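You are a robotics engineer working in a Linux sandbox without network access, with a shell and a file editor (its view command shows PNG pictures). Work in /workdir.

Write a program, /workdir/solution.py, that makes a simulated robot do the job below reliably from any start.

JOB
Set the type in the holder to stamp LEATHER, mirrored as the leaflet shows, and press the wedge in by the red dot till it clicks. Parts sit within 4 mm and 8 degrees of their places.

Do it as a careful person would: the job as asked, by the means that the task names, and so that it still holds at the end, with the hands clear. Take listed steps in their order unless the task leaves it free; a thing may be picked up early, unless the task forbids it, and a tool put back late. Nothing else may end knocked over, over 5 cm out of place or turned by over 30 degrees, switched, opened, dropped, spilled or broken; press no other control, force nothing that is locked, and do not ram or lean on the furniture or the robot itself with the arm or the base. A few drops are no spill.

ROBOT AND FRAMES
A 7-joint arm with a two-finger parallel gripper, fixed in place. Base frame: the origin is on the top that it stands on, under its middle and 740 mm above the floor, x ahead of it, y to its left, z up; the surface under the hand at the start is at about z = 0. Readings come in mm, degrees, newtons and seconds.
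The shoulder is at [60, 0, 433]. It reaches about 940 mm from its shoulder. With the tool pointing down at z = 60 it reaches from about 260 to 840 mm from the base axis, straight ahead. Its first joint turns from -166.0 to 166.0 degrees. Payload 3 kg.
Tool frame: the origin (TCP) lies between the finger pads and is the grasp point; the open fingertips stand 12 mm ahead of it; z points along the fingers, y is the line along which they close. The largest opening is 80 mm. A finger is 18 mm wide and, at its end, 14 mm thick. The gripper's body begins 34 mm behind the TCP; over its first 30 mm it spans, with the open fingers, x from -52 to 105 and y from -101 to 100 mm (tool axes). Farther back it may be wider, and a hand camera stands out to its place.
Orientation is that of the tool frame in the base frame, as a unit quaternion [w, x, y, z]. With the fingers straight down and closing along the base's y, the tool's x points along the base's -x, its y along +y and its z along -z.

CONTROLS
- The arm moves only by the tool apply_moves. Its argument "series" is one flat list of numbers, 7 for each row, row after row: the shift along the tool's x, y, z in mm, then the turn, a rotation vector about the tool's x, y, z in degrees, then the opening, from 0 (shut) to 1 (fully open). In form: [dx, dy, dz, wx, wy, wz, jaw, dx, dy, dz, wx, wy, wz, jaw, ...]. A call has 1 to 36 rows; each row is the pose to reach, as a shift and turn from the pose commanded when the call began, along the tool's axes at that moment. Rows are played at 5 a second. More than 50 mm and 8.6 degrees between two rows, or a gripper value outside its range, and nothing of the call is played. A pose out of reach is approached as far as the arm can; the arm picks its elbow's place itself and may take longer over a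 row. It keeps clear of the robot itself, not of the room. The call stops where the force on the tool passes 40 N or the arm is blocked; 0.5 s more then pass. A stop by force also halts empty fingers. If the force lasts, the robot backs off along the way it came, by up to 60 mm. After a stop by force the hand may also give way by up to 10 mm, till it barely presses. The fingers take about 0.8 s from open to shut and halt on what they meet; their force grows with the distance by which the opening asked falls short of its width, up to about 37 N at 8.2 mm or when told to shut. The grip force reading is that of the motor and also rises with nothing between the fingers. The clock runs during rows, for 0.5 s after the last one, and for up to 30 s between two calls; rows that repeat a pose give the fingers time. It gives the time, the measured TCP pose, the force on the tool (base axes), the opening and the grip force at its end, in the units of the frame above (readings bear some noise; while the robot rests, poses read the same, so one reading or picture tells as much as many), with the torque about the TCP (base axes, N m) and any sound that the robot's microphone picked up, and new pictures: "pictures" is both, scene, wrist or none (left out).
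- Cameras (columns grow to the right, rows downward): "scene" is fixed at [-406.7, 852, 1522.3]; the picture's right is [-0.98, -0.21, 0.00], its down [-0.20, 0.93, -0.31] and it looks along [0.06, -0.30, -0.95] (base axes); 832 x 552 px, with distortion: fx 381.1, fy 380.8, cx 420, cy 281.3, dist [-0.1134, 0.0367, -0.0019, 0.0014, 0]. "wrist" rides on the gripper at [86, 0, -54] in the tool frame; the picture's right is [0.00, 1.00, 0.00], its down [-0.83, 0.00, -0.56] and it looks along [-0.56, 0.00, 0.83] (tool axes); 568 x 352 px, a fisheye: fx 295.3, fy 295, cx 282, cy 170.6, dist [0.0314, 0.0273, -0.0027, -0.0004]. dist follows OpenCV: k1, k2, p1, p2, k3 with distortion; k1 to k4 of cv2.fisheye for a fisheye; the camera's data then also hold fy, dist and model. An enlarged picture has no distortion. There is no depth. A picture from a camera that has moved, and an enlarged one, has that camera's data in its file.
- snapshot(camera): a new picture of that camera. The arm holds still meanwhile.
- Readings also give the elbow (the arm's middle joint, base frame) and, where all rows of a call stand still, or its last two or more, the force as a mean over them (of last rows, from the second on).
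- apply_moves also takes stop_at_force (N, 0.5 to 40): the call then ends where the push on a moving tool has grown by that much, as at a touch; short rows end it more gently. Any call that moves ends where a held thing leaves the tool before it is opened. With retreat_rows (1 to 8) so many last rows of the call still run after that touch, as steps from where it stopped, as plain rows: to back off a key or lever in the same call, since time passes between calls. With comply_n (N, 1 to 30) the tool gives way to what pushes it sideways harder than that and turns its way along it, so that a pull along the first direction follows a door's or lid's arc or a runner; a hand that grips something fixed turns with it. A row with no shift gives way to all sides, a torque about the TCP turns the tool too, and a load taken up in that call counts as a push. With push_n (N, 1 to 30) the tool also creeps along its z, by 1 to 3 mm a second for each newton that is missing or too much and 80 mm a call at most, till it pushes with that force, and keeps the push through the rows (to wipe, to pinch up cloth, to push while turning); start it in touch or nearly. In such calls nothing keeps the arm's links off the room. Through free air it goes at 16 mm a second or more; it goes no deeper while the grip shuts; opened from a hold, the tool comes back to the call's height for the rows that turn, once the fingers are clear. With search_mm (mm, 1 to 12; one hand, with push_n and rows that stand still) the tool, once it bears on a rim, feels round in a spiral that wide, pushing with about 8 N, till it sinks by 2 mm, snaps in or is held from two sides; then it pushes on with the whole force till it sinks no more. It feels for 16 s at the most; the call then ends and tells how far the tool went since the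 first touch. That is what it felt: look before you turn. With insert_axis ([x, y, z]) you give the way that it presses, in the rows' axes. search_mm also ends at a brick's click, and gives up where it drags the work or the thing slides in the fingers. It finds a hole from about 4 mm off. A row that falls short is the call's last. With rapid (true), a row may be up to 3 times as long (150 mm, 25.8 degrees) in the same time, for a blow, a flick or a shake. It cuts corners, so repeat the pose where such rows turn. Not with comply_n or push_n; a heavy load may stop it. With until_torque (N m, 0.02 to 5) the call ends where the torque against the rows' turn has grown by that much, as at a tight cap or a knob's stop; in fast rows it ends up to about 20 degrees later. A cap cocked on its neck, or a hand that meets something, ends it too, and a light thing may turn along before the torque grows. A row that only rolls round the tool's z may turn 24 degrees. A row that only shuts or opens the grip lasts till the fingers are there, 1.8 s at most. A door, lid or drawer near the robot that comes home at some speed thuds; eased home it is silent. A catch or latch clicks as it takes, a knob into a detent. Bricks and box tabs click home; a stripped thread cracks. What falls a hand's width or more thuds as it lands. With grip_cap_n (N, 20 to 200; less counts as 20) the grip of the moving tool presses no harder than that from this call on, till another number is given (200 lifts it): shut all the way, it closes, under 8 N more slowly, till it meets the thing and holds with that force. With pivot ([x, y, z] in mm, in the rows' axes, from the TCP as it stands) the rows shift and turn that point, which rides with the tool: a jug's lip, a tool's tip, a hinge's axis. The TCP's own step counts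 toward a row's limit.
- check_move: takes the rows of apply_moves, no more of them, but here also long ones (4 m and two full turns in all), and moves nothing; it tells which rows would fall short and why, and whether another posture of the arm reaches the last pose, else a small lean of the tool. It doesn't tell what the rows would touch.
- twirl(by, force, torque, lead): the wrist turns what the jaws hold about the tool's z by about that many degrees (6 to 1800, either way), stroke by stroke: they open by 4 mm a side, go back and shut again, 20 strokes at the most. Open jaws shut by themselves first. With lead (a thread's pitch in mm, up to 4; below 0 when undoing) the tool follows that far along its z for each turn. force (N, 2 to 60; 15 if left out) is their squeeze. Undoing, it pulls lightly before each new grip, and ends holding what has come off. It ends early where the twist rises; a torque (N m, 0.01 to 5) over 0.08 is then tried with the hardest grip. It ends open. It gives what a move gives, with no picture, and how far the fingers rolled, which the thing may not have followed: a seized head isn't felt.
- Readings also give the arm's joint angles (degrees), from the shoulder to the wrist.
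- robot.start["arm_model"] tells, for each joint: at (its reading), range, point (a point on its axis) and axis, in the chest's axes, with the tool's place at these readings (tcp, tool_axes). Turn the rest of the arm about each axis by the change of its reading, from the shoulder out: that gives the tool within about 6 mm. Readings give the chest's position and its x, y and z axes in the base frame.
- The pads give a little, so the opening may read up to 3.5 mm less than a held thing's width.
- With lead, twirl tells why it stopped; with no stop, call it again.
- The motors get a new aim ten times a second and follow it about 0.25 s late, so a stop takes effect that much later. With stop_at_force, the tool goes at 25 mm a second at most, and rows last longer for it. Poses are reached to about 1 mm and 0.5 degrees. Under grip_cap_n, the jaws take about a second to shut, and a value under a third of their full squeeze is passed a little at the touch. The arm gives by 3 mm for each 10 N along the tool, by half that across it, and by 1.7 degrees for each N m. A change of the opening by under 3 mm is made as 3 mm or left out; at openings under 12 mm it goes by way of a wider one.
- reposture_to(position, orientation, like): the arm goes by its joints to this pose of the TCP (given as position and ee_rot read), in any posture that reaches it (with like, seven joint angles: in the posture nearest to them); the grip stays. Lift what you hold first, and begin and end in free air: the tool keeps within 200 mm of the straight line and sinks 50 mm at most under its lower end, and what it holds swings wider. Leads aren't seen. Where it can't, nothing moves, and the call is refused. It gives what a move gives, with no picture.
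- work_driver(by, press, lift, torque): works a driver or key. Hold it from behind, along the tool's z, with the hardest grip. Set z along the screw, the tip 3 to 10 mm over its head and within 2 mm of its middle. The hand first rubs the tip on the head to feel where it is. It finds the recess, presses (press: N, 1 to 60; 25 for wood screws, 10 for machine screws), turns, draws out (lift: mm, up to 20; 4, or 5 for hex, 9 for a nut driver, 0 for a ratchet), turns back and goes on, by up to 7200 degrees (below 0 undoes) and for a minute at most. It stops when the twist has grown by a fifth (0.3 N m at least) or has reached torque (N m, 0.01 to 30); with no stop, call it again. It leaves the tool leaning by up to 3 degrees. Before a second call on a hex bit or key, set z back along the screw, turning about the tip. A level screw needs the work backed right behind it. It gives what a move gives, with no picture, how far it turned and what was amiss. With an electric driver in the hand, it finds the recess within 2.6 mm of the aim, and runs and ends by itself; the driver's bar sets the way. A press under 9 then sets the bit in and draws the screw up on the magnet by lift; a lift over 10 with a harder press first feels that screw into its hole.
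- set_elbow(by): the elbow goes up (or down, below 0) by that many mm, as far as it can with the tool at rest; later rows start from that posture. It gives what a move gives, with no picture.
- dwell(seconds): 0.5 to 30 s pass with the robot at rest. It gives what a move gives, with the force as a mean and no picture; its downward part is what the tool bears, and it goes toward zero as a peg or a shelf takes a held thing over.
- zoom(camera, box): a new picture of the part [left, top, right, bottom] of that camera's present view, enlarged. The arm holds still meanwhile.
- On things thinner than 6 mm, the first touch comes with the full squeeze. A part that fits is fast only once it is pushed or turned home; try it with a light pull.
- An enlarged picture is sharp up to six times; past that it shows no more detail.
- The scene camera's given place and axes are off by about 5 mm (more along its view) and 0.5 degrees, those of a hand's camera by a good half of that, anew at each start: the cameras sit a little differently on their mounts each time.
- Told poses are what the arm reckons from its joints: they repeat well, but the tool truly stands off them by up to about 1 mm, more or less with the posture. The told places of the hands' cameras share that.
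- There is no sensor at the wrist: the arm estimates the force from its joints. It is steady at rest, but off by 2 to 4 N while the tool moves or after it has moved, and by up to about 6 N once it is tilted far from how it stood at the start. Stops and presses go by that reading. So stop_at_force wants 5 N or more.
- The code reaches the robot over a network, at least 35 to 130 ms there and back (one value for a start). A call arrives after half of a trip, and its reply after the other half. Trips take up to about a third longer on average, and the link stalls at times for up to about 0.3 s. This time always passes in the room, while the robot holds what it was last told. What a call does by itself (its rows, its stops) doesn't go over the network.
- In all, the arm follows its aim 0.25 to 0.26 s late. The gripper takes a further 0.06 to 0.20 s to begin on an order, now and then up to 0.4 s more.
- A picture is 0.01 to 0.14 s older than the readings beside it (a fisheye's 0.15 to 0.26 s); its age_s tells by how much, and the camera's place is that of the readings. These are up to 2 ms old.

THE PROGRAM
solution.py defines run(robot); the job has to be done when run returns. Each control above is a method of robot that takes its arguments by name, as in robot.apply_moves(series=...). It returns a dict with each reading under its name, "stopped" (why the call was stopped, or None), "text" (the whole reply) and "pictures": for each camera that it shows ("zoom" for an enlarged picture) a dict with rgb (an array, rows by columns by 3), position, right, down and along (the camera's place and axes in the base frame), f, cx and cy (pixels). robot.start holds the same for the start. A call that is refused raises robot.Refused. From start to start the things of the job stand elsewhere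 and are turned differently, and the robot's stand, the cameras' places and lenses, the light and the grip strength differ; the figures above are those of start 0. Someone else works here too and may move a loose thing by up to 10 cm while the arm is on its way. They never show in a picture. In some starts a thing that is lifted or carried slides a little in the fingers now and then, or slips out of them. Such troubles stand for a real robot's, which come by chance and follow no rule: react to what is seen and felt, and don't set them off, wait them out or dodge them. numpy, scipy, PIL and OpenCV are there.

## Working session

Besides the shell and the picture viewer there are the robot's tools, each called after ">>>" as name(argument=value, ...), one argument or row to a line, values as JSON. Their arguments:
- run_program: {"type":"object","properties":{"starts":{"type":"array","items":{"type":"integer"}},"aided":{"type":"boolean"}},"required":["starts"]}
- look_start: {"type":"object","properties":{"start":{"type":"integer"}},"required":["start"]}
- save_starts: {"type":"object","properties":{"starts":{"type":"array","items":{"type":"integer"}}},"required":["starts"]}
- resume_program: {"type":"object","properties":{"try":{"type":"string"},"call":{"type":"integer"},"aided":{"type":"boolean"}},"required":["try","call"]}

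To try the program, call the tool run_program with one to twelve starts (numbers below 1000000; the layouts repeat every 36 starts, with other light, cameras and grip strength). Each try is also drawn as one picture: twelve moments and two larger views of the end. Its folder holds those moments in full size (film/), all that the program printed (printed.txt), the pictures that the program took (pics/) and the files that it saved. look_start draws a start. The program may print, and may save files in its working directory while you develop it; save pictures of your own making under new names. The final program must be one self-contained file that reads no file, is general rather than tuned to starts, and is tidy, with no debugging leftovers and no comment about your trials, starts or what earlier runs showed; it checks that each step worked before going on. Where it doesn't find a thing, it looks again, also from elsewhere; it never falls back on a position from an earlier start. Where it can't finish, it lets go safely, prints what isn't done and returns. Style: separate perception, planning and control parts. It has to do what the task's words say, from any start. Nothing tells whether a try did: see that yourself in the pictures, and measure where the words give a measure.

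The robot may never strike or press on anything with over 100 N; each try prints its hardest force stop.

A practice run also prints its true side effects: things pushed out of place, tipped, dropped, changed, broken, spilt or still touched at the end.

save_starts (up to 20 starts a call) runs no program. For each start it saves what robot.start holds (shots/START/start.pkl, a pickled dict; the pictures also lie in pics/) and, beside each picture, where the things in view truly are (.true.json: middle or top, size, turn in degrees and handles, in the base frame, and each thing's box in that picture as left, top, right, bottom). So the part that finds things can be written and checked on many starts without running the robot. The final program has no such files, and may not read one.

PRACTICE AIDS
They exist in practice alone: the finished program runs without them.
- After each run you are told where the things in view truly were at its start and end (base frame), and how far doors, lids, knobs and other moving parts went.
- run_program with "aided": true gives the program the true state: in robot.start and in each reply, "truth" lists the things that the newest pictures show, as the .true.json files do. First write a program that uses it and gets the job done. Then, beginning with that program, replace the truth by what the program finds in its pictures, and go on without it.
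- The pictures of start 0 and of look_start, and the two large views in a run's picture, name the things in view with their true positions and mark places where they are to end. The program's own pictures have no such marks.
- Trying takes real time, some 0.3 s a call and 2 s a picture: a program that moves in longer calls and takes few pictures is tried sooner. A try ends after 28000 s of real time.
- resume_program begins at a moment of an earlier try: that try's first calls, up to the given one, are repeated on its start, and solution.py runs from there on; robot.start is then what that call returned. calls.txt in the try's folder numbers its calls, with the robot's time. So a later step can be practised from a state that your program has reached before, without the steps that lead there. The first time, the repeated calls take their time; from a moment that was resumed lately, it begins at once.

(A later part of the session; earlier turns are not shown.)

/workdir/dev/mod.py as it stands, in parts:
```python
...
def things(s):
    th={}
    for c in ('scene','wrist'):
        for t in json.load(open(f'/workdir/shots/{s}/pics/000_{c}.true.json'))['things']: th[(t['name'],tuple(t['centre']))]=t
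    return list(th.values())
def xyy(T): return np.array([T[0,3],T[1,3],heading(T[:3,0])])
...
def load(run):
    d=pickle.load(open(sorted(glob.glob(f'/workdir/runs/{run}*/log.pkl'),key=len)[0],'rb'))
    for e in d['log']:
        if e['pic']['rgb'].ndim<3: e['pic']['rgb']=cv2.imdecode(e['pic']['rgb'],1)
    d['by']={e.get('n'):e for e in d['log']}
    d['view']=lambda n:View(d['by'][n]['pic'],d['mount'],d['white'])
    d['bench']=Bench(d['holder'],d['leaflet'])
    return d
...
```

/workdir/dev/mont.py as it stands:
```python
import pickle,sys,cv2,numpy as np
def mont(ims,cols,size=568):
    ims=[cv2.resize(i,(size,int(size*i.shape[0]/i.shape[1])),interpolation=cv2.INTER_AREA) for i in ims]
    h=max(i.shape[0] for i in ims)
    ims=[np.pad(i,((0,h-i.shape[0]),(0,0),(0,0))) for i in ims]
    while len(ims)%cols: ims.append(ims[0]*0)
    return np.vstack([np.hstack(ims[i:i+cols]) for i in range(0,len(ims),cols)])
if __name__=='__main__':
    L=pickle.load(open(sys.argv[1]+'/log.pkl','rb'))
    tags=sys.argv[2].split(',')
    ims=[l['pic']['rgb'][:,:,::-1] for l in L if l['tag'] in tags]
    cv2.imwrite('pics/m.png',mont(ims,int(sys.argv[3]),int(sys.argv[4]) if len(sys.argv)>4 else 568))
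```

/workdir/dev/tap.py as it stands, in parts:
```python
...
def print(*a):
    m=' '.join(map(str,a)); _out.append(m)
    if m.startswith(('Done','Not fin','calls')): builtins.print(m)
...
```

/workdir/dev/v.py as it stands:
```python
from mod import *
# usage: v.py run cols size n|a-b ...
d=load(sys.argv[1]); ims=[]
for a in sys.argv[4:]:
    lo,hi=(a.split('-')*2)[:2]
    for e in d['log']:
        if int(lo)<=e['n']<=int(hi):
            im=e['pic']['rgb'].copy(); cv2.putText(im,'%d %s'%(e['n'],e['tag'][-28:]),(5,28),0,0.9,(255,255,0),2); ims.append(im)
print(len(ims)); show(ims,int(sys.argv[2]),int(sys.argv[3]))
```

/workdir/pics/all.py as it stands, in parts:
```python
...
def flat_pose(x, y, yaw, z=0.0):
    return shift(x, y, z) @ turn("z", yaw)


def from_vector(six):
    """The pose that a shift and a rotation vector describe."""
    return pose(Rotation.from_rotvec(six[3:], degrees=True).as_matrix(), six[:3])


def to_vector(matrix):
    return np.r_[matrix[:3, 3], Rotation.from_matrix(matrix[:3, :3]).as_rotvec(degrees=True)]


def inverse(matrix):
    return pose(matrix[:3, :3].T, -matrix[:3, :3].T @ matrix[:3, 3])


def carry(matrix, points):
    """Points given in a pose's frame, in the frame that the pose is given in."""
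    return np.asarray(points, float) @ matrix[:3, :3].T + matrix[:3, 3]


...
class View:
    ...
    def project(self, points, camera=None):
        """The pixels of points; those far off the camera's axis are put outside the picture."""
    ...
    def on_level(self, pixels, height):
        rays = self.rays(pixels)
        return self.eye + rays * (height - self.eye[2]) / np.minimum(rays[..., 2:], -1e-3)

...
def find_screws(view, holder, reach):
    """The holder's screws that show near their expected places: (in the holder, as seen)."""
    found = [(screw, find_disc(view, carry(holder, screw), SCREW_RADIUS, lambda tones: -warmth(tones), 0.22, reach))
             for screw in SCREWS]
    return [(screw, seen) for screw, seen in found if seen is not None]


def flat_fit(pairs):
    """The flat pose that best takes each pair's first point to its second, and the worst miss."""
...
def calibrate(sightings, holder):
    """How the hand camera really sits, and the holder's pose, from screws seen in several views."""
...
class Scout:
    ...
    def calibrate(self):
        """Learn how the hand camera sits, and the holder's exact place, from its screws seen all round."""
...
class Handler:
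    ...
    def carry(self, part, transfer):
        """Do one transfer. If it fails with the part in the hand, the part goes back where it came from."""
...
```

View /workdir/pics/m.png

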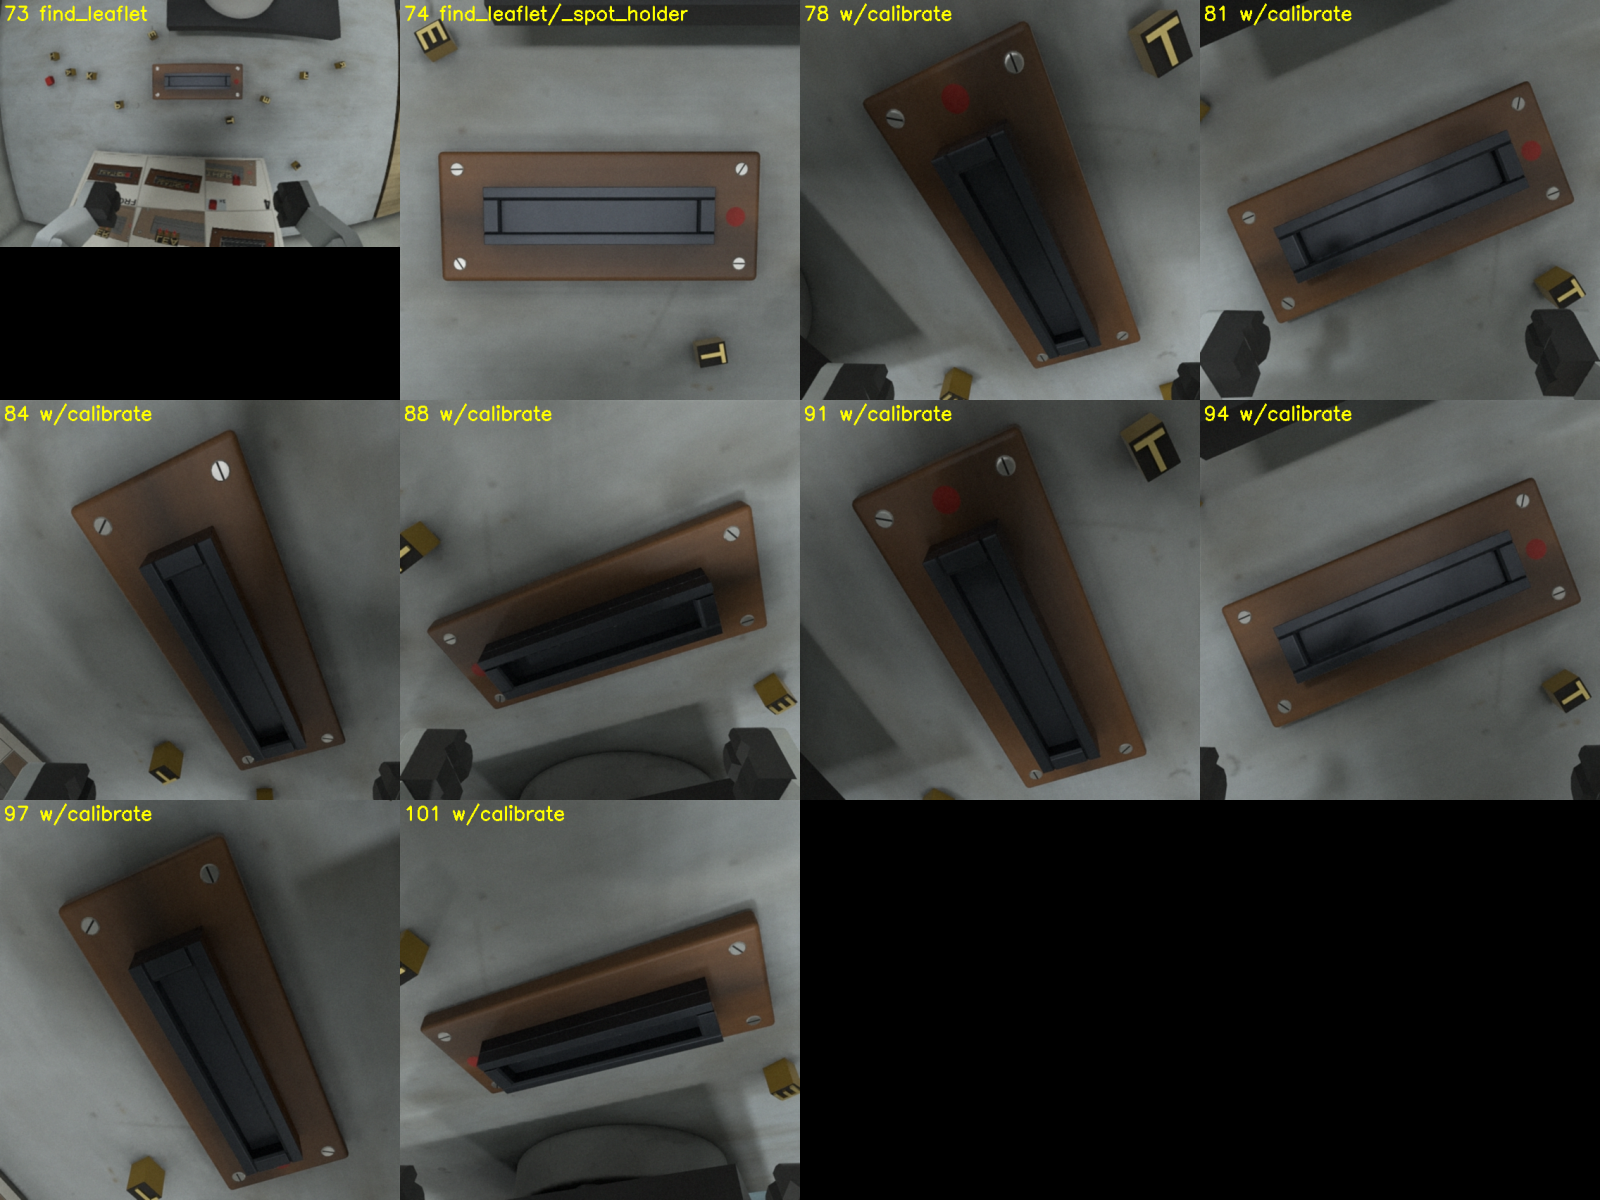

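```bash
cd /workdir; cat > dev/t15.py <<'EOF'
from mod import *
d=load('024_start61'); H=d['holder']; print(xyy(H), to_vector(d['mount']))
for n in (74,78,81,84,88,91,94,97,101):
    v=d['view'](n)
    for reach in (12,25):
        s=find_screws(v,H,reach)
        print(n,reach,len(s),flat_fit(s)[1].round(1) if len(s)>1 else None,[ (carry(inverse(H),b)-a)[:2] for a,b in s])
EOF
python3 dev/t15.py;  python3 dev/v.py 024_start61 6 300 1-72
```

```text
[245.9  -76.93 -89.9 ] [0. 0. 0. 0. 0. 0.]
74 12 3 1.5 [array([-1.12, -0.27]), array([ 1.14, -0.26]), array([1.18, 0.48])]
74 25 3 1.5 [array([-1.12, -0.27]), array([ 1.14, -0.26]), array([1.18, 0.48])]
78 12 3 4.7 [array([-3.44, -4.77]), array([-3.51, -2.66]), array([ 3.6 , -2.86])]
78 25 3 4.7 [array([-3.44, -4.77]), array([-3.51, -2.66]), array([ 3.6 , -2.86])]
81 12 4 2.9 [array([-2.72, -1.11]), array([-2.75,  0.47]), array([ 2.8 , -1.15]), array([2.79, 0.68])]
81 25 4 2.9 [array([-2.72, -1.11]), array([-2.75,  0.47]), array([ 2.8 , -1.15]), array([2.79, 0.68])]
84 12 3 4.7 [array([-7.58,  0.04]), array([-0.53, -0.15]), array([-0.57,  1.98])]
84 25 3 4.7 [array([-7.58,  0.04]), array([-0.53, -0.15]), array([-0.57,  1.98])]
88 12 2 1.1 [array([-0.75, -4.52]), array([-0.74, -2.39])]
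88 25 2 1.1 [array([-0.75, -4.52]), array([-0.74, -2.39])]
91 12 4 3.2 [array([-2.38, -4.63]), array([-2.42, -2.94]), array([ 3.45, -5.04]), array([ 3.24, -3.14])]
91 25 4 3.2 [array([-2.38, -4.63]), array([-2.42, -2.94]), array([ 3.45, -5.04]), array([ 3.24, -3.14])]
94 12 4 2.3 [array([-1.79, -0.87]), array([-1.84,  0.38]), array([ 2.58, -0.99]), array([2.6 , 0.51])]
94 25 4 2.3 [array([-1.79, -0.87]), array([-1.84,  0.38]), array([ 2.58, -0.99]), array([2.6 , 0.51])]
97 12 3 3.7 [array([-6.74,  0.53]), array([-1.18,  0.2 ]), array([-1.21,  1.9 ])]
97 25 3 3.7 [array([-6.74,  0.53]), array([-1.18,  0.2 ]), array([-1.21,  1.9 ])]
101 12 2 1.0 [array([-1.62, -5.15]), array([-1.59, -3.24])]
101 25 2 1.0 [array([-1.62, -5.15]), array([-1.59, -3.24])]
52
```

View /workdir/pics/m.png

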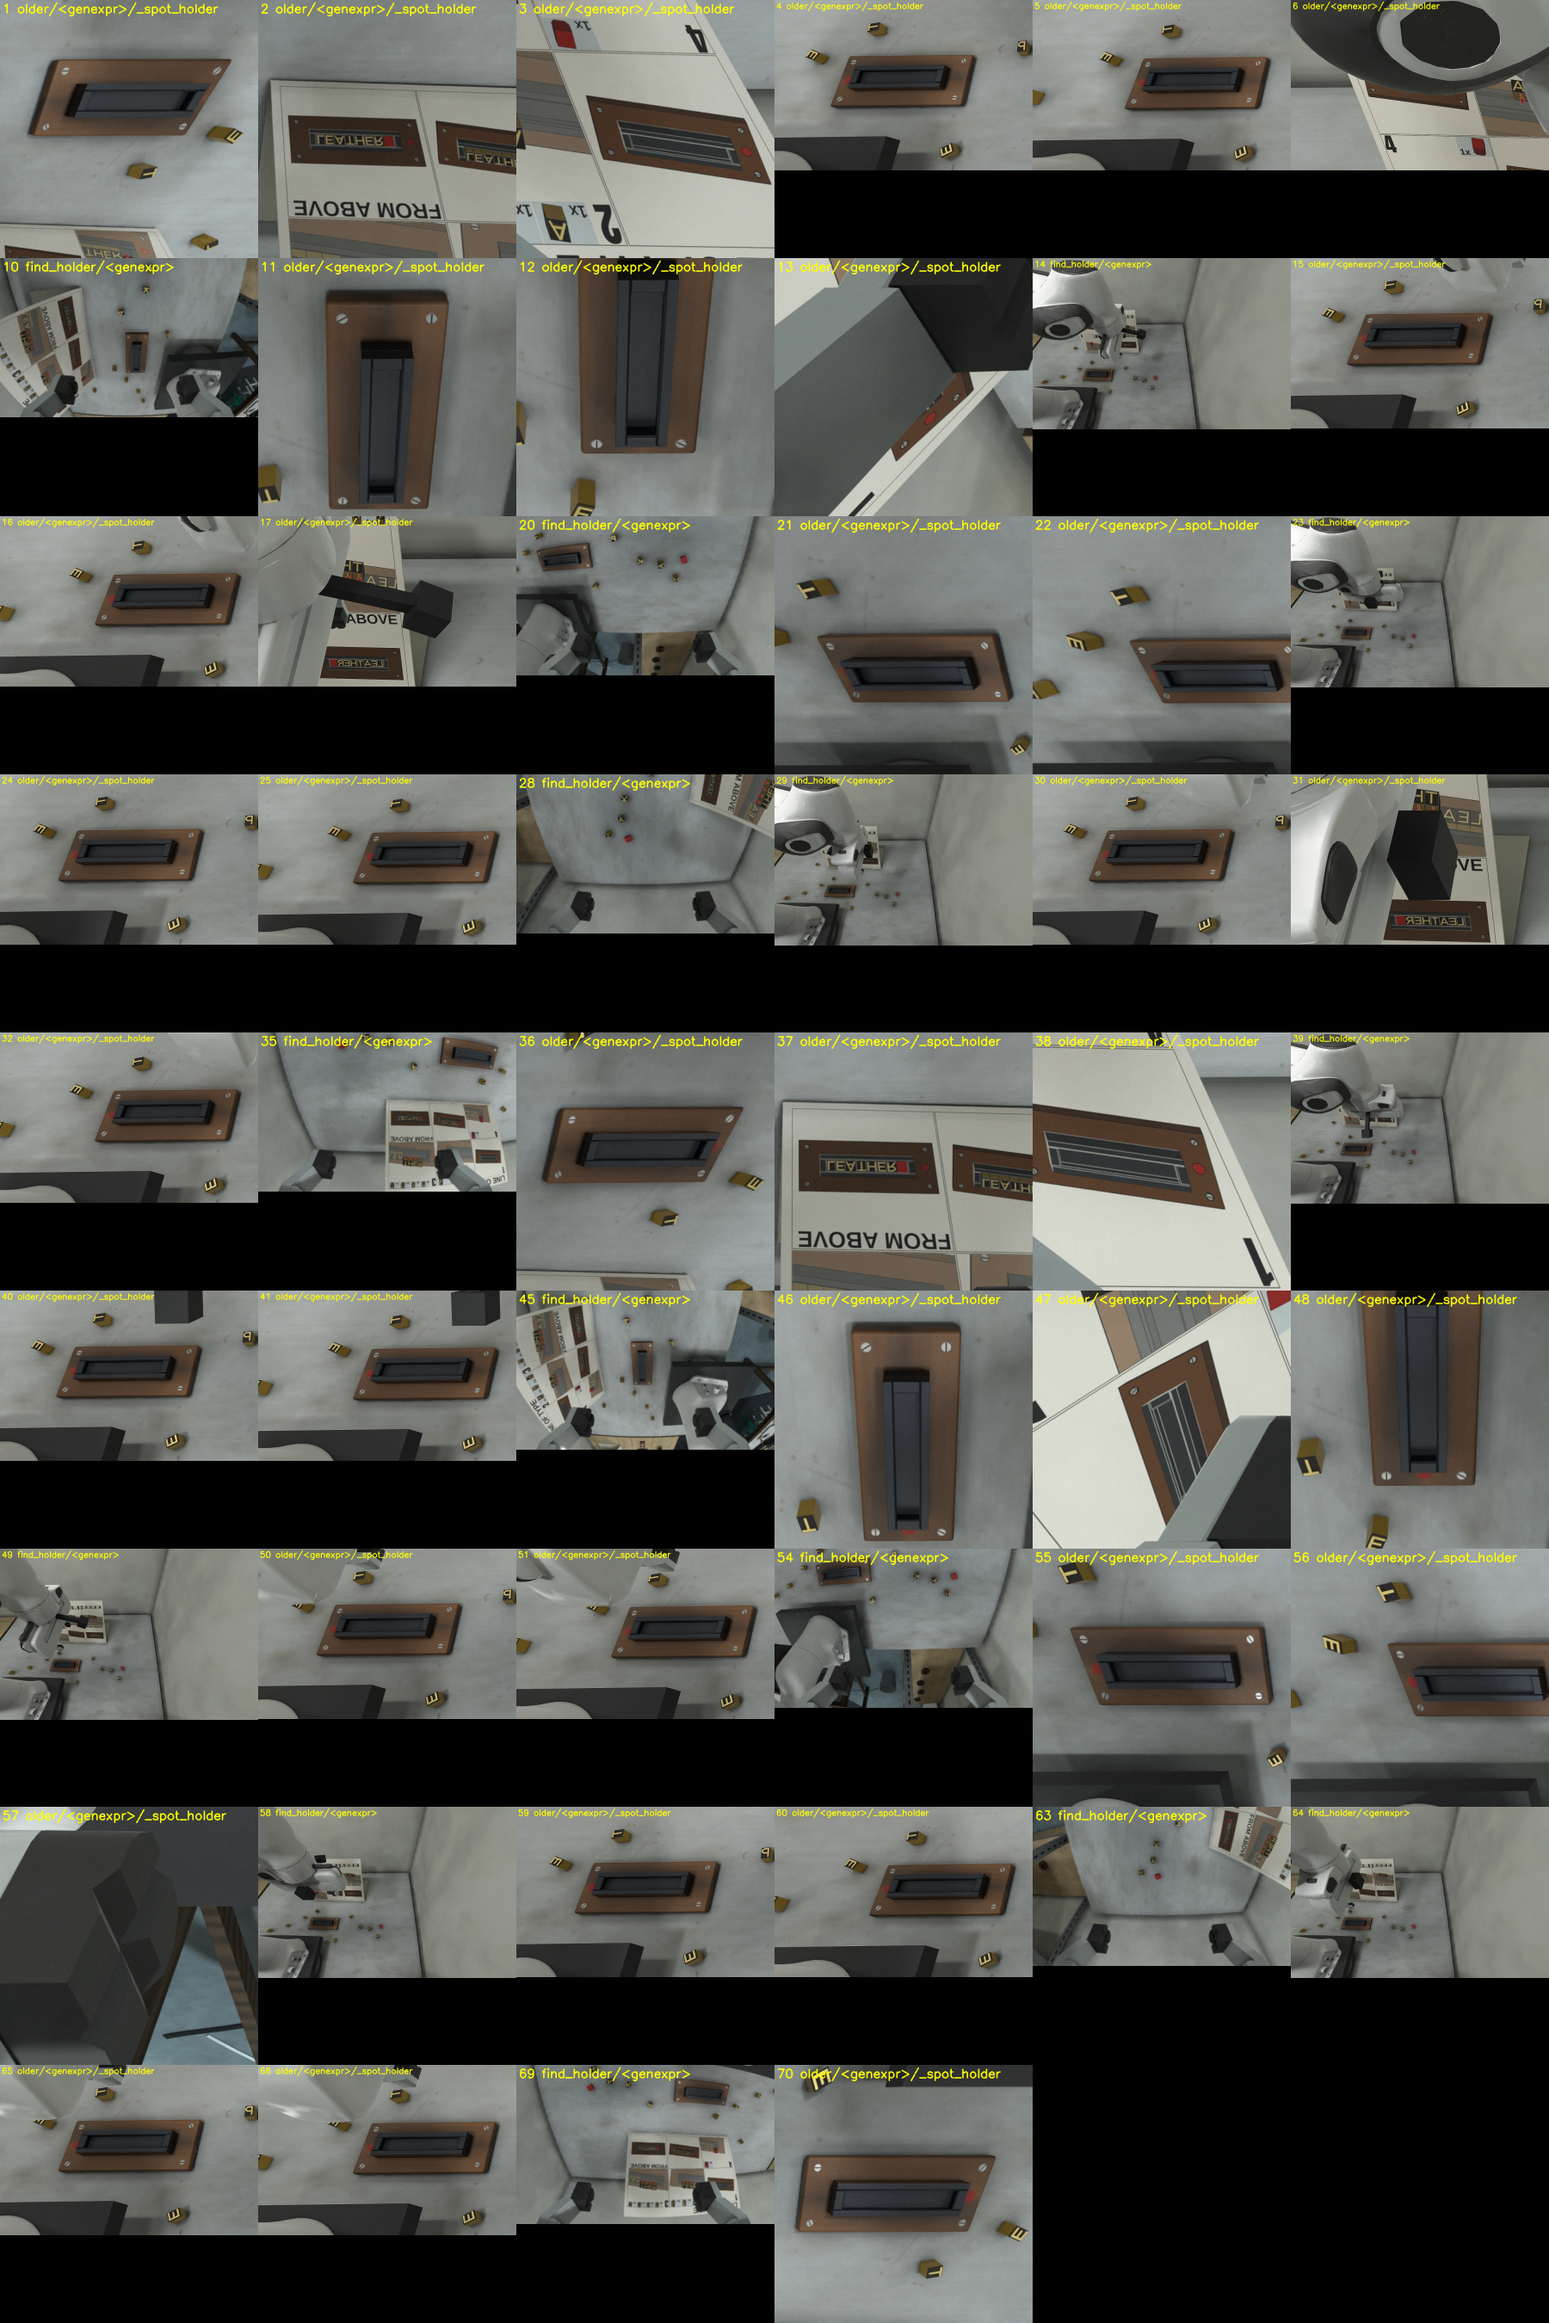

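```bash
cd /workdir; ls runs/024_start61; cat >> dev/t15.py <<'EOF'
S=[(d['view'](n),find_screws(d['view'](n),H,12)) for n in (78,81,84,88,91,94,97,101)]
m,h=calibrate(S,H); print(to_vector(m),xyy(h))
for v,s in S:
    v2=copy.copy(v); v2.camera=v.told@m
    print([ (carry(inverse(h),v2.on_level(v.project(b),14.3))-a)[:2] for a,b in s])
marks = [(view, np.array([screw for screw, _ in screws]), view.project([seen for _, seen in screws])) for view, screws in S]
def misses(values):
    mount, placed = from_vector(values[:6]), H @ flat_pose(*values[6:])
    errors = [(view.project(carry(placed, screws), view.told @ mount) - pixels).ravel()* np.linalg.norm(view.eye - H[:3, 3]) / view.focal[0] for view, screws, pixels in marks]
    return np.concatenate([*errors])
r=least_squares(misses,np.zeros(10)); print(r.x, np.std(r.fun))
import collections
print(collections.Counter((t['name'][:5],t['centre'][2]) for s in range(36) for t in things(s) if 'edge' in t['name']))
EOF
python3 dev/t15.py | tail -11; grep -h "mount" runs/0[12]*/trace.txt runs/0[12]*/printed.txt | cut -c1-200
```

```text
calls.txt
film
film.png
log.pkl
pics
printed.txt
solution.py
trace.txt
[ 1.16 -1.71  5.94  0.11  0.06 -0.23] [244.4  -75.07 -89.66]
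[array([0.  , 0.03]), array([-0.06,  0.04]), array([ 0.1 , -0.14])]
[array([-0.25, -0.13]), array([-0.25, -0.33]), array([-0.21, -0.13]), array([-0.26, -0.16])]
[array([-0.18,  0.33]), array([-0.12,  0.17]), array([-0.16,  0.17])]
[array([0.11, 0.03]), array([ 0.16, -0.15])]
[array([0.22, 0.04]), array([0.18, 0.09]), array([ 0.63, -0.21]), array([ 0.4 , -0.07])]
[array([-0.06, -0.17]), array([-0.09, -0.29]), array([ 0.11, -0.27]), array([ 0.09, -0.2 ])]
[array([-0.05,  0.44]), array([0.07, 0.15]), array([0.04, 0.22])]
[array([0.01, 0.16]), array([ 0.08, -0.09])]
[ 1.04 -1.22  5.26  0.13  0.09 -0.09 -1.83 -1.38  0.1   0.92] 0.13586604436460822
Counter({('locki', 8.0): 35})
    calibrate -> holder [244.7  24.4] -90.0 leaflet [480.4 102.8] -95 mount [ 0.3 -0.9 -3.4  0.  -0.   0.3] t=40
    calibrate -> holder [474.4 245. ] -0.0 leaflet [604.4 502.8] 10 mount [-1.2  1.9  3.1  0.1  0.1 -0.2] t=44
    calibrate -> holder [475.  245.8] 0.4 leaflet [585.8 525. ] -11 mount [ 1.9 -0.2 -1.1 -0.3  0.2  0.1] t=38
    calibrate -> holder [ 424.1 -204.4] 0.2 leaflet [388.5  75.1] 3 mount [-1.  -1.2  0.7  0.1  0.1 -0. ] t=37
    calibrate -> holder [ 424.  -204.5] -0.1 leaflet [388.8  74.3] 3 mount [-0.1 -1.4  0.7  0.1 -0.2  0.2] t=41
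    calibrate -> holder [244.5  24.9] -90.2 leaflet [480.8  98.9] -96 mount [ 3.  -1.3 -3.3  0.  -0.2 -0.1] t=43
    calibrate -> holder [ 424.2 -204.4] 0.1 leaflet [388.6  74.8] 3 mount [-0.9 -0.4  0.5  0.3  0.  -0. ] t=38
```

```bash
cd /workdir; for r in 024_start36 024_start39 024_start40; do echo == $r; cut -c1-200 runs/$r/trace.txt; done; grep -n -i -B3 -A1 "left the tool" runs/024_start39/calls.txt | cut -c1-200 | head -20
```

```text
== 024_start36
    calibrate -> holder [244.7  24.4] -90.0 leaflet [480.4 102.8] -95 mount [ 0.3 -0.9 -3.4  0.  -0.   0.3] t=40
#24 t=40 look_over [214.8 314.4   0. ]
    scan -> +L[280 298  12] yaw44 +E[190 269  11] yaw-145 +F[225 275  12] yaw-93 +unrea[ 18 631  10]? +T[236 170  12] yaw-124 +R[129 343  12] yaw13
#33 t=45 look_over [214.7  24.4   0. ]
     #34 REFUSED reposture_to it found no way there; nothing moved [ 62.2 -21.5   1.7 163.3   0.8  53.1  -0.5] [-46.7 -67.2  67.  168.9  42.5  93.9 -42.3] [234.7  27.6 289.3]
     #36 REFUSED reposture_to it found no way there; nothing moved [  8.  -44.2  34.  166.2  21.6  73.4 -21.2] [-46.7 -67.2  67.  168.9  42.5  93.9 -42.3] [234.7  27.6 289.3]
     #37 REFUSED reposture_to it found no way there; nothing moved [  8.  -44.2  34.  166.2  21.6  73.4 -21.2] [-19.4 -55.7  50.5 167.6  32.1  83.6 -31.8] [247.1  92.2 319. ]
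     #38 REFUSED reposture_to it found no way there; nothing moved [  8.  -44.2  34.  166.2  21.6  73.4 -21.2] [ -5.7 -50.   42.3 166.9  26.8  78.5 -26.5] [246.9 123.2 327.5]
     #40 REFUSED reposture_to it found no way there; nothing moved [  4.2 -44.7  31.7 167.6  19.4  75.  -19.3] [-19.4 -55.7  50.5 167.6  32.1  83.6 -31.8] [247.1  92.2 319. ]
     #42 REFUSED reposture_to it found no way there; nothing moved [ -0.3 -44.   29.7 169.1  17.4  75.8 -17. ] [-46.7 -67.2  67.  168.9  42.5  93.9 -42.3] [234.7  27.6 289.3]
     #43 REFUSED reposture_to it found no way there; nothing moved [ -0.3 -44.   29.7 169.1  17.4  75.8 -17. ] [-23.5 -55.6  48.4 169.   30.   84.8 -29.7] [242.7  64.3 317.5]
     #45 REFUSED reposture_to it found no way there; nothing moved [ -3.5 -44.8  26.1 170.7  15.3  77.4 -14.4] [-46.7 -67.2  67.  168.9  42.5  93.9 -42.3] [234.7  27.6 289.3]
    scan -> +A[ 296 -211   12] yaw-144 +K[ 225 -226   12] yaw-96 +wedge[ 245 -267   10]? +P[ 295 -156   11] yaw-85 +H[ 225 -363   12] yaw14
#52 t=56 look_over [ 214.5 -265.6    0. ]
    scan -> +E[ 365 -142   12] yaw171
#56 t=62 carry L[280 298  12] up[0 0 1] yaw44 LINE tilt -0->-0 cost 8.3 to [248.6 -25.6  50.2]
    check -> L[280 298  12] up[0 0 1] yaw44 moved [0.7 0.7 0. ]
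    seen L [ 1.3 -0.3  1. ]
    channel -0.06
     #72 t=85 _insert [42.3  5.5 70.6] F [ 0.2 -0.2  0.1] w 0.0 stopped in row 4: the held thing left the to []
Trying again: the part slipped out of the fingers.
     #73 t=86 rise [42.5  5.1 87.4] F [-0.3 -0.1 -1.1] w 0.0  ['out of reach, approached as far as the arm can: row 2 (row 2: the arm ']
Trying again: a pose was out of reach.
#73 t=86 examine unrea[ 18 631  10]?
    face -> NO VIEW
    face -> NO VIEW
    face -> NO VIEW
    face -> NO VIEW
    face -> NO VIEW
    face -> NO VIEW
#73 t=86 examine unrea[ 18 631  10]?
    face -> NO VIEW
    face -> NO VIEW
    face -> NO VIEW
    face -> NO VIEW
    face -> NO VIEW
    face -> NO VIEW
#73 t=86 search L
#73 t=86 look_over [214.8 314.4   0. ]
    scan -> +L[245 -22  36] yaw-90
Not finished: the L cannot be reached. Left to do: set the L, set the E, set the A, set the T, set the H, set the E, set the R, set the wedge, press the wedge home.
calls 77 pics 30 t 91.6 cpu 13 setbacks 2 slips 1 refusals 8
== 024_start39
    calibrate -> holder [474.4 245. ] -0.0 leaflet [604.4 502.8] 10 mount [-1.2  1.9  3.1  0.1  0.1 -0.2] t=44
#24 t=44 look_over [184.4 215.3   0. ]
    scan -> +R[229 326  12] yaw-14 +F[224 225  12] yaw-3 +T[386 330  12] yaw135 +E[506 135  12] yaw-161 +L[184 418  12] yaw-44 +E[336 284  12] yaw73
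#33 t=47 look_over [474.4 215.    0. ]
    scan -> +K[726 225  12] yaw-6 +P[656 296  12] yaw6 +A[611 300  12] yaw-70
#39 t=52 look_over [764.4 214.8   0. ]
    scan -> +wedge[790 314  10]? +H[815 135  12] yaw-26
#43 t=57 carry L[184 418  12] up[0 0 1] yaw-44 LINE tilt -0->-0 cost 1.9 to [524.4 245.   46.5]
    check -> L[183 418  12] up[0 0 1] yaw-45 moved [-0.3 -0.6  0. ]
    seen L [0. 0. 0.]
    channel 0.09
     #59 t=81 _insert [45.   0.  59.6] F [ 0.8 -0.7 -0.4] w 17.3  []
     #60 t=84 _insert [45.6  0.3 46.6] F [0.3 1.2 0.4] w 17.3 stopped in row 11: the force on the tool cha []
     #62 t=87 _insert [49.5  0.  47.1] F [-0.4  1.3 -1.3] w 17.3 stopped in row 8: the force on the tool chan []
    seen L [-0.7 -0.3  0. ]
#66 t=91 carry E[336 284  12] up[0 0 1] yaw73 LINE tilt -0->-0 cost 1.6 to [511.9 245.   46.5]
    check -> E[337 285  12] up[0 0 1] yaw73 moved [0.1 0.5 0. ]
     #76 t=106 _swing [-23.6  21.1  83.7] F [ 1.1  0.  -1.3] w 0.0 the held thing left the tool; the commanded  []
Trying again: the part slipped out of the fingers.
#76 t=106 look_over [450.8 266.1  83.7]
    scan -> +E[430 274  26] yaw32
    read_line -> L[ 0.  -0.3]
#84 t=112 carry E[430 274  26] up[0 0 1] yaw32 table tilt -10->-10 cost 16.2 to [309.5 395.2  23.5]
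    check -> E[430 275  26] up[0 0 1] yaw32 moved [-0.5  0.5  0. ]
Trying again: the E was not gripped as planned.
#94 t=127 examine unrea[430 275  26]?
    scan -> +E[430 278  26] yaw7
    examine -> +E[429 278  26] yaw8 -E
#102 t=135 carry E[429 278  26] up[0 0 1] yaw8 table tilt 0->0 cost 6.5 to [639.3 139.9  16. ]
    check -> E[429 279  26] up[0 0 1] yaw7 moved [-0.8  0.4  0. ]
     #114 t=156 _set_down [ 165.2 -105.1   16.3] F [0.5 0.3 1. ] w 12.9 stopped in row 9: the force on the tool chan []
#116 t=159 carry E[639 140  12] up[0 0 1] yaw0 LINE tilt -0->-0 cost 1.2 to [511.9 245.   46.5]
    scan -> +E[639 140  12] yaw0
    check -> E[638 139  12] up[0 0 1] yaw0 moved [-1. -1.  0.]
     #126 t=173 _swing [37.2  0.1 84.5] F [ 0.8 -0.2 -1.6] w 0.0 the held thing left the tool; the commanded  []
Trying again: the part slipped out of the fingers.
#126 t=173 look_over [511.6 245.1  84.5]
    scan -> +unrea[482 246  34]?
    read_line -> L[ 0.2 -0.3]
    scan -> +unrea[482 246  34]? -unrea
#135 t=182 examine unrea[482 246  34]?
    scan -> +unrea[483 245  34]? -unrea
    examine -> +unrea[483 245  34]? -unrea
#155 t=229 examine unrea[483 245  34]?
    scan -> +unrea[483 246  34]? -unrea
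    examine -> +unrea[483 246  33] up[0 1 0] yaw-177 -unrea
Not finished: the channel cannot be reached. Left to do: set the E, set the A, set the T, set the H, set the E, set the R, set the wedge, press the wedge home.
calls 163 pics 59 t 244.4 cpu 45 setbacks 3 slips 2 refusals 0
== 024_start40
    calibrate -> holder [475.  245.8] 0.4 leaflet [585.8 525. ] -11 mount [ 1.9 -0.2 -1.1 -0.3  0.2  0.1] t=38
#21 t=38 look_over [185.2 214.    0. ]
    scan -> +F[225 226  12] yaw-3 +E[558  49  12] yaw9 +L[283 302  12] yaw38 +R[162 346  12] yaw-19 +E[322 394  12] yaw161
#29 t=43 look_over [475.2 215.8   0. ]
    scan -> +H[740  40  12] yaw-162 +unrea[604 280  10]? +P[655 298  12] yaw6 +K[725 228  12] yaw-6 +T[455 356  12] yaw172 +unrea[633 289  10]?
#38 t=47 look_over [765.2 217.6   0. ]
    scan -> +wedge[691 135  10]? +A[617 281  12] yaw-87 -unrea -unrea
#42 t=53 carry L[283 302  12] up[0 0 1] yaw38 LINE tilt -0->-0 cost 1.3 to [525.  246.1  46.5]
    check -> L[284 301  12] up[0 0 1] yaw39 moved [ 1.2 -0.7  0. ]
    seen L [-3.  1.  0.]
    channel -0.29
     #56 t=72 _insert [47.6 -1.3 59.7] F [-0.  -0.4  1. ] w 16.9  []
     #57 t=74 _insert [48.6 -0.9 48.6] F [-1.   1.4  0.3] w 16.9 stopped in row 11: the force on the tool cha []
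     #59 t=78 _insert [50.9 -1.  49. ] F [-0.6  0.6  1. ] w 16.9 stopped in row 8: the force on the tool chan []
    seen L [ 0.8 -0.5  0. ]
#63 t=81 carry E[322 394  12] up[0 0 1] yaw161 LINE tilt -0->-0 cost 2.8 to [512.5 246.   46.5]
    check -> E[322 393  12] up[0 0 1] yaw161 moved [ 0.1 -1.1  0. ]
     #72 t=94 _pick [-149.5  146.7   69.8] F [ 0.3 -0.5 -1.1] w 0.0 stopped in row 4: the held thing left the to []
Trying again: the part slipped out of the fingers.
#73 t=96 look_over [324.6 391.5  69.8]
    scan -> +unrea[332 390  10]?
    read_line -> L[ 0.2 -0. ]
    scan -> +unrea[333 388  10]? -unrea
#82 t=103 carry E[558  49  12] up[0 0 1] yaw9 LINE tilt -0->-0 cost 1.3 to [512.5 246.   46.5]
    check -> E[557  47  12] up[0 0 1] yaw8 moved [-0.8 -2.5  0. ]
    seen E [-0.7  0.5  1. ]
    channel -0.12
     #96 t=124 _insert [33.2 -1.  59.3] F [ 1.1 -1.1  1.1] w 17.3  []
     #97 t=127 _insert [33.5 -0.6 46.2] F [1.3 1.6 0.9] w 17.3 stopped in row 11: the force on the tool cha []
     #99 t=130 _insert [36.7 -0.9 46.7] F [-1.4 -0.9  0.4] w 17.3 stopped in row 8: the force on the tool chan []
    seen E [-0.8  0.   0. ]
#103 t=134 carry A[617 281  12] up[0 0 1] yaw-87 LINE tilt -0->-0 cost 2.4 to [499.  245.9  46.5]
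    check -> A[617 282  12] up[0 0 1] yaw-87 moved [1.  0.6 0. ]
    seen A [1.2 0.8 0. ]
    channel 0.08
     #117 t=153 _insert [18.  -0.4 59.8] F [-0.6  1.5  0.4] w 17.3  []
     #118 t=156 _insert [18.5 -0.7 46.7] F [-1.9 -0.2  1.4] w 17.3 stopped in row 11: the force on the tool cha []
     #120 t=159 _insert [22.5 -0.8 47.3] F [-2.6  0.4 -0.8] w 17.3 stopped in row 9: the force on the tool chan []
    seen A [-1.2  0.   0. ]
#124 t=162 carry T[455 356  12] up[0 0 1] yaw172 LINE tilt -0->-0 cost 2.6 to [482.5 245.8  46.5]
    check -> T[455 355  12] up[0 0 1] yaw172 moved [ 0.4 -1.1  0. ]
    seen T None
    channel -0.22
     #138 t=183 _insert [ 3.3 -0.3 59.6] F [-0.1  0.5 -0.9] w 17.3  []
     #139 t=186 _insert [ 3.3 -0.3 46.4] F [0.4 0.2 1.5] w 17.3 stopped in row 11: the force on the tool cha []
     #141 t=189 _insert [ 7.5 -0.2 46.5] F [ 0.7  0.3 -0.8] w 17.3 stopped in row 9: the force on the tool chan []
    seen T [0.8 0.5 0. ]
#145 t=193 carry H[740  40  12] up[0 0 1] yaw-162 LINE tilt -0->-0 cost 1.5 to [468.  245.7  46.5]
    scan -> +H[753  90  12] yaw-165 -H
Trying again: the H is no longer where it was.
#150 t=198 carry H[753  90  12] up[0 0 1] yaw-165 LINE tilt -0->-0 cost 1.5 to [468.  245.7  46.5]
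    check -> H[753  89  12] up[0 0 1] yaw-165 moved [-0.2 -0.6  0. ]
    seen H [-1.3 -0.7  1. ]
    channel 0.07
     #164 t=216 _insert [-13.2  -0.9  59.4] F [-0.5  0.9 -1.2] w 17.3  []
     #165 t=219 _insert [-12.9  -0.6  46.5] F [0.2 2.  1. ] w 17.3 stopped in row 11: the force on the tool cha []
     #167 t=222 _insert [-7.1 -0.6 46.7] F [-2.2 -1.6 -1.7] w 17.3 stopped in row 9: the force on the tool chan []
    seen H [ 0.7 -0.3  0. ]
#171 t=226 examine unrea[333 388  10]?
    scan -> +unrea[332 389  10]? -unrea
    examine -> +E[332 391   7] up[1 0 0] yaw-19 -unrea
#179 t=233 carry E[332 391   7] up[1 0 0] yaw-19 table tilt 0->0 cost 9.8 to [324.3 364.8  16. ]
    check -> E[332 391   7] up[1 0 0] yaw-19 moved [0. 0. 0.]
     #191 t=254 _set_down [-150.4  119.8   16.2] F [-1.6  0.7  1.2] w 22.7 stopped in row 7: the force on the tool chan []
#193 t=257 examine unrea[324 365   7]?
    scan -> +unrea[323 363  10]?
    examine -> +E[323 365   7] up[1 0 0] yaw-11 -unrea
#201 t=264 carry E[323 365   7] up[1 0 0] yaw-11 table tilt -35->55 cost 5.7 to [315.3 372.4  20. ]
    check -> E[323 365   7] up[1 0 0] yaw-11 moved [0. 0. 0.]
     #214 t=286 _set_down [-159.2  127.7   19.4] F [-2.7  1.8  0.1] w 16.9 stopped in row 8: the force on the tool chan []
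#216 t=289 carry E[324 365  11] up[0 0 1] yaw140 LINE tilt -0->-0 cost 2.2 to [452.5 245.6  46.5]
    scan -> +E[324 365  11] yaw140
    check -> E[324 366  11] up[0 0 1] yaw140 moved [-0.5  1.4  0. ]
    seen E [0.  0.5 1. ]
    channel -0.01
     #231 t=309 _insert [-27.1  -0.2  59.2] F [ 1.3  0.2 -0.9] w 17.3  []
     #232 t=311 _insert [-27.1  -0.3  46.6] F [ 0.7  0.9 -0.1] w 17.3 stopped in row 11: the force on the tool cha []
     #234 t=315 _insert [-22.1  -0.3  47.3] F [-2.4  1.4 -0.4] w 17.3 stopped in row 9: the force on the tool chan []
    seen E [0.2 0.  1. ]
#238 t=319 carry R[162 346  12] up[0 0 1] yaw-19 LINE tilt -0->-0 cost 1.6 to [439.  245.5  46.5]
    check -> R[162 345  12] up[0 0 1] yaw-19 moved [ 0.3 -0.1  0. ]
    seen R None
    channel 0.52
     #252 t=338 _insert [-42.8  -0.7  59.4] F [-0.5 -0.1  1. ] w 17.3  []
     #253 t=340 _insert [-43.1  -0.5  46.3] F [-0.3 -0.4  1.8] w 17.3 stopped in row 11: the force on the tool cha []
     #255 t=344 _insert [-37.4  -0.3  46.7] F [-3.  -0.4 -0.9] w 17.3 stopped in row 9: the force on the tool chan []
    seen R [-0.8  0.   0. ]
    read_line -> L[0.3 0. ] E[0.3 0.2] A[0.2 0.5] T[0.2 0.5] H[0.2 0. ] E[0.2 0.5] R[0.  0.2]
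#263 t=352 examine wedge[691 135  10]?
    examine -> +wedge[691 136   8] up[1 0 0] yaw-75 -wedge
#276 t=380 carry wedge[691 136   8] up[1 0 0] yaw-75 table tilt -35->55 cost 5.4 to [546.4 111.1  20. ]
    check -> wedge[691 136   8] up[1 0 0] yaw-75 moved [0. 0. 0.]
     #289 t=405 _set_down [  70.3 -134.7   19.3] F [-0.7  4.5  1.9] w 16.9 stopped in row 8: the force on the tool chan []
#291 t=407 examine wedge[536 111  10]?
    scan -> +wedge[536 111  10]?
    examine -> +wedge[537 112  11] yaw-178 -wedge
#299 t=417 carry wedge[537 112  11] up[0 0 1] yaw-178 LINE tilt -0->-0 cost 1.2 to [424.  245.5  46.5]
    check -> wedge[537 112  11] up[0 0 1] yaw-178 moved [0. 0. 0.]
    seen wedge [ 0.9 -1.2 -5.6]
    channel 0.39
     #313 t=435 _insert [-50.8  -1.3  58.9] F [-1.1  0.5  0.6] w 16.9  []
     #314 t=438 _insert [-51.9  -0.4  47.7] F [-1.   1.6  0.1] w 16.9 stopped in row 11: the force on the tool cha []
    seen wedge None
    read_line -> L[0.3 0. ] E[0.3 0.2] A[0.2 0.5] T[0.2 0.5] H[0.2 0. ] E[0.2 0.5] R[0.  0.2] w[-3.3  0.4]
#322 t=446 press_wedge 
     #323 t=448 press_wedge [ -0.1  18.8 175. ] F [-2.6 -0.1 -0.4] w 0.0  []
     #325 t=453 press_wedge [-53.6   0.3  65.1] F [ 0.9 -0.   1. ] w 0.0  []
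     #326 t=458 press_wedge [-53.2   0.9  57.4] F [ 1.  -2.  -0.9] w 0.0 stopped in row 22: the force on the tool cha ['heard: snap']
     #327 t=459 press_wedge [-54.    0.5  94.2] F [-0.1 -1.1 -0.7] w 0.0  []
    read_line -> L[0.3 0. ] E[0.2 0.2] A[0.2 0.3] T[0.2 0.5] H[0.2 0. ] E[0.2 0.5] R[0.  0.2] w[-2.7  0.4]
Done: the line is set for LEATHER, mirrored, and the wedge has clicked.
calls 330 pics 91 t 462.2 cpu 31 setbacks 2 slips 1 refusals 0
```

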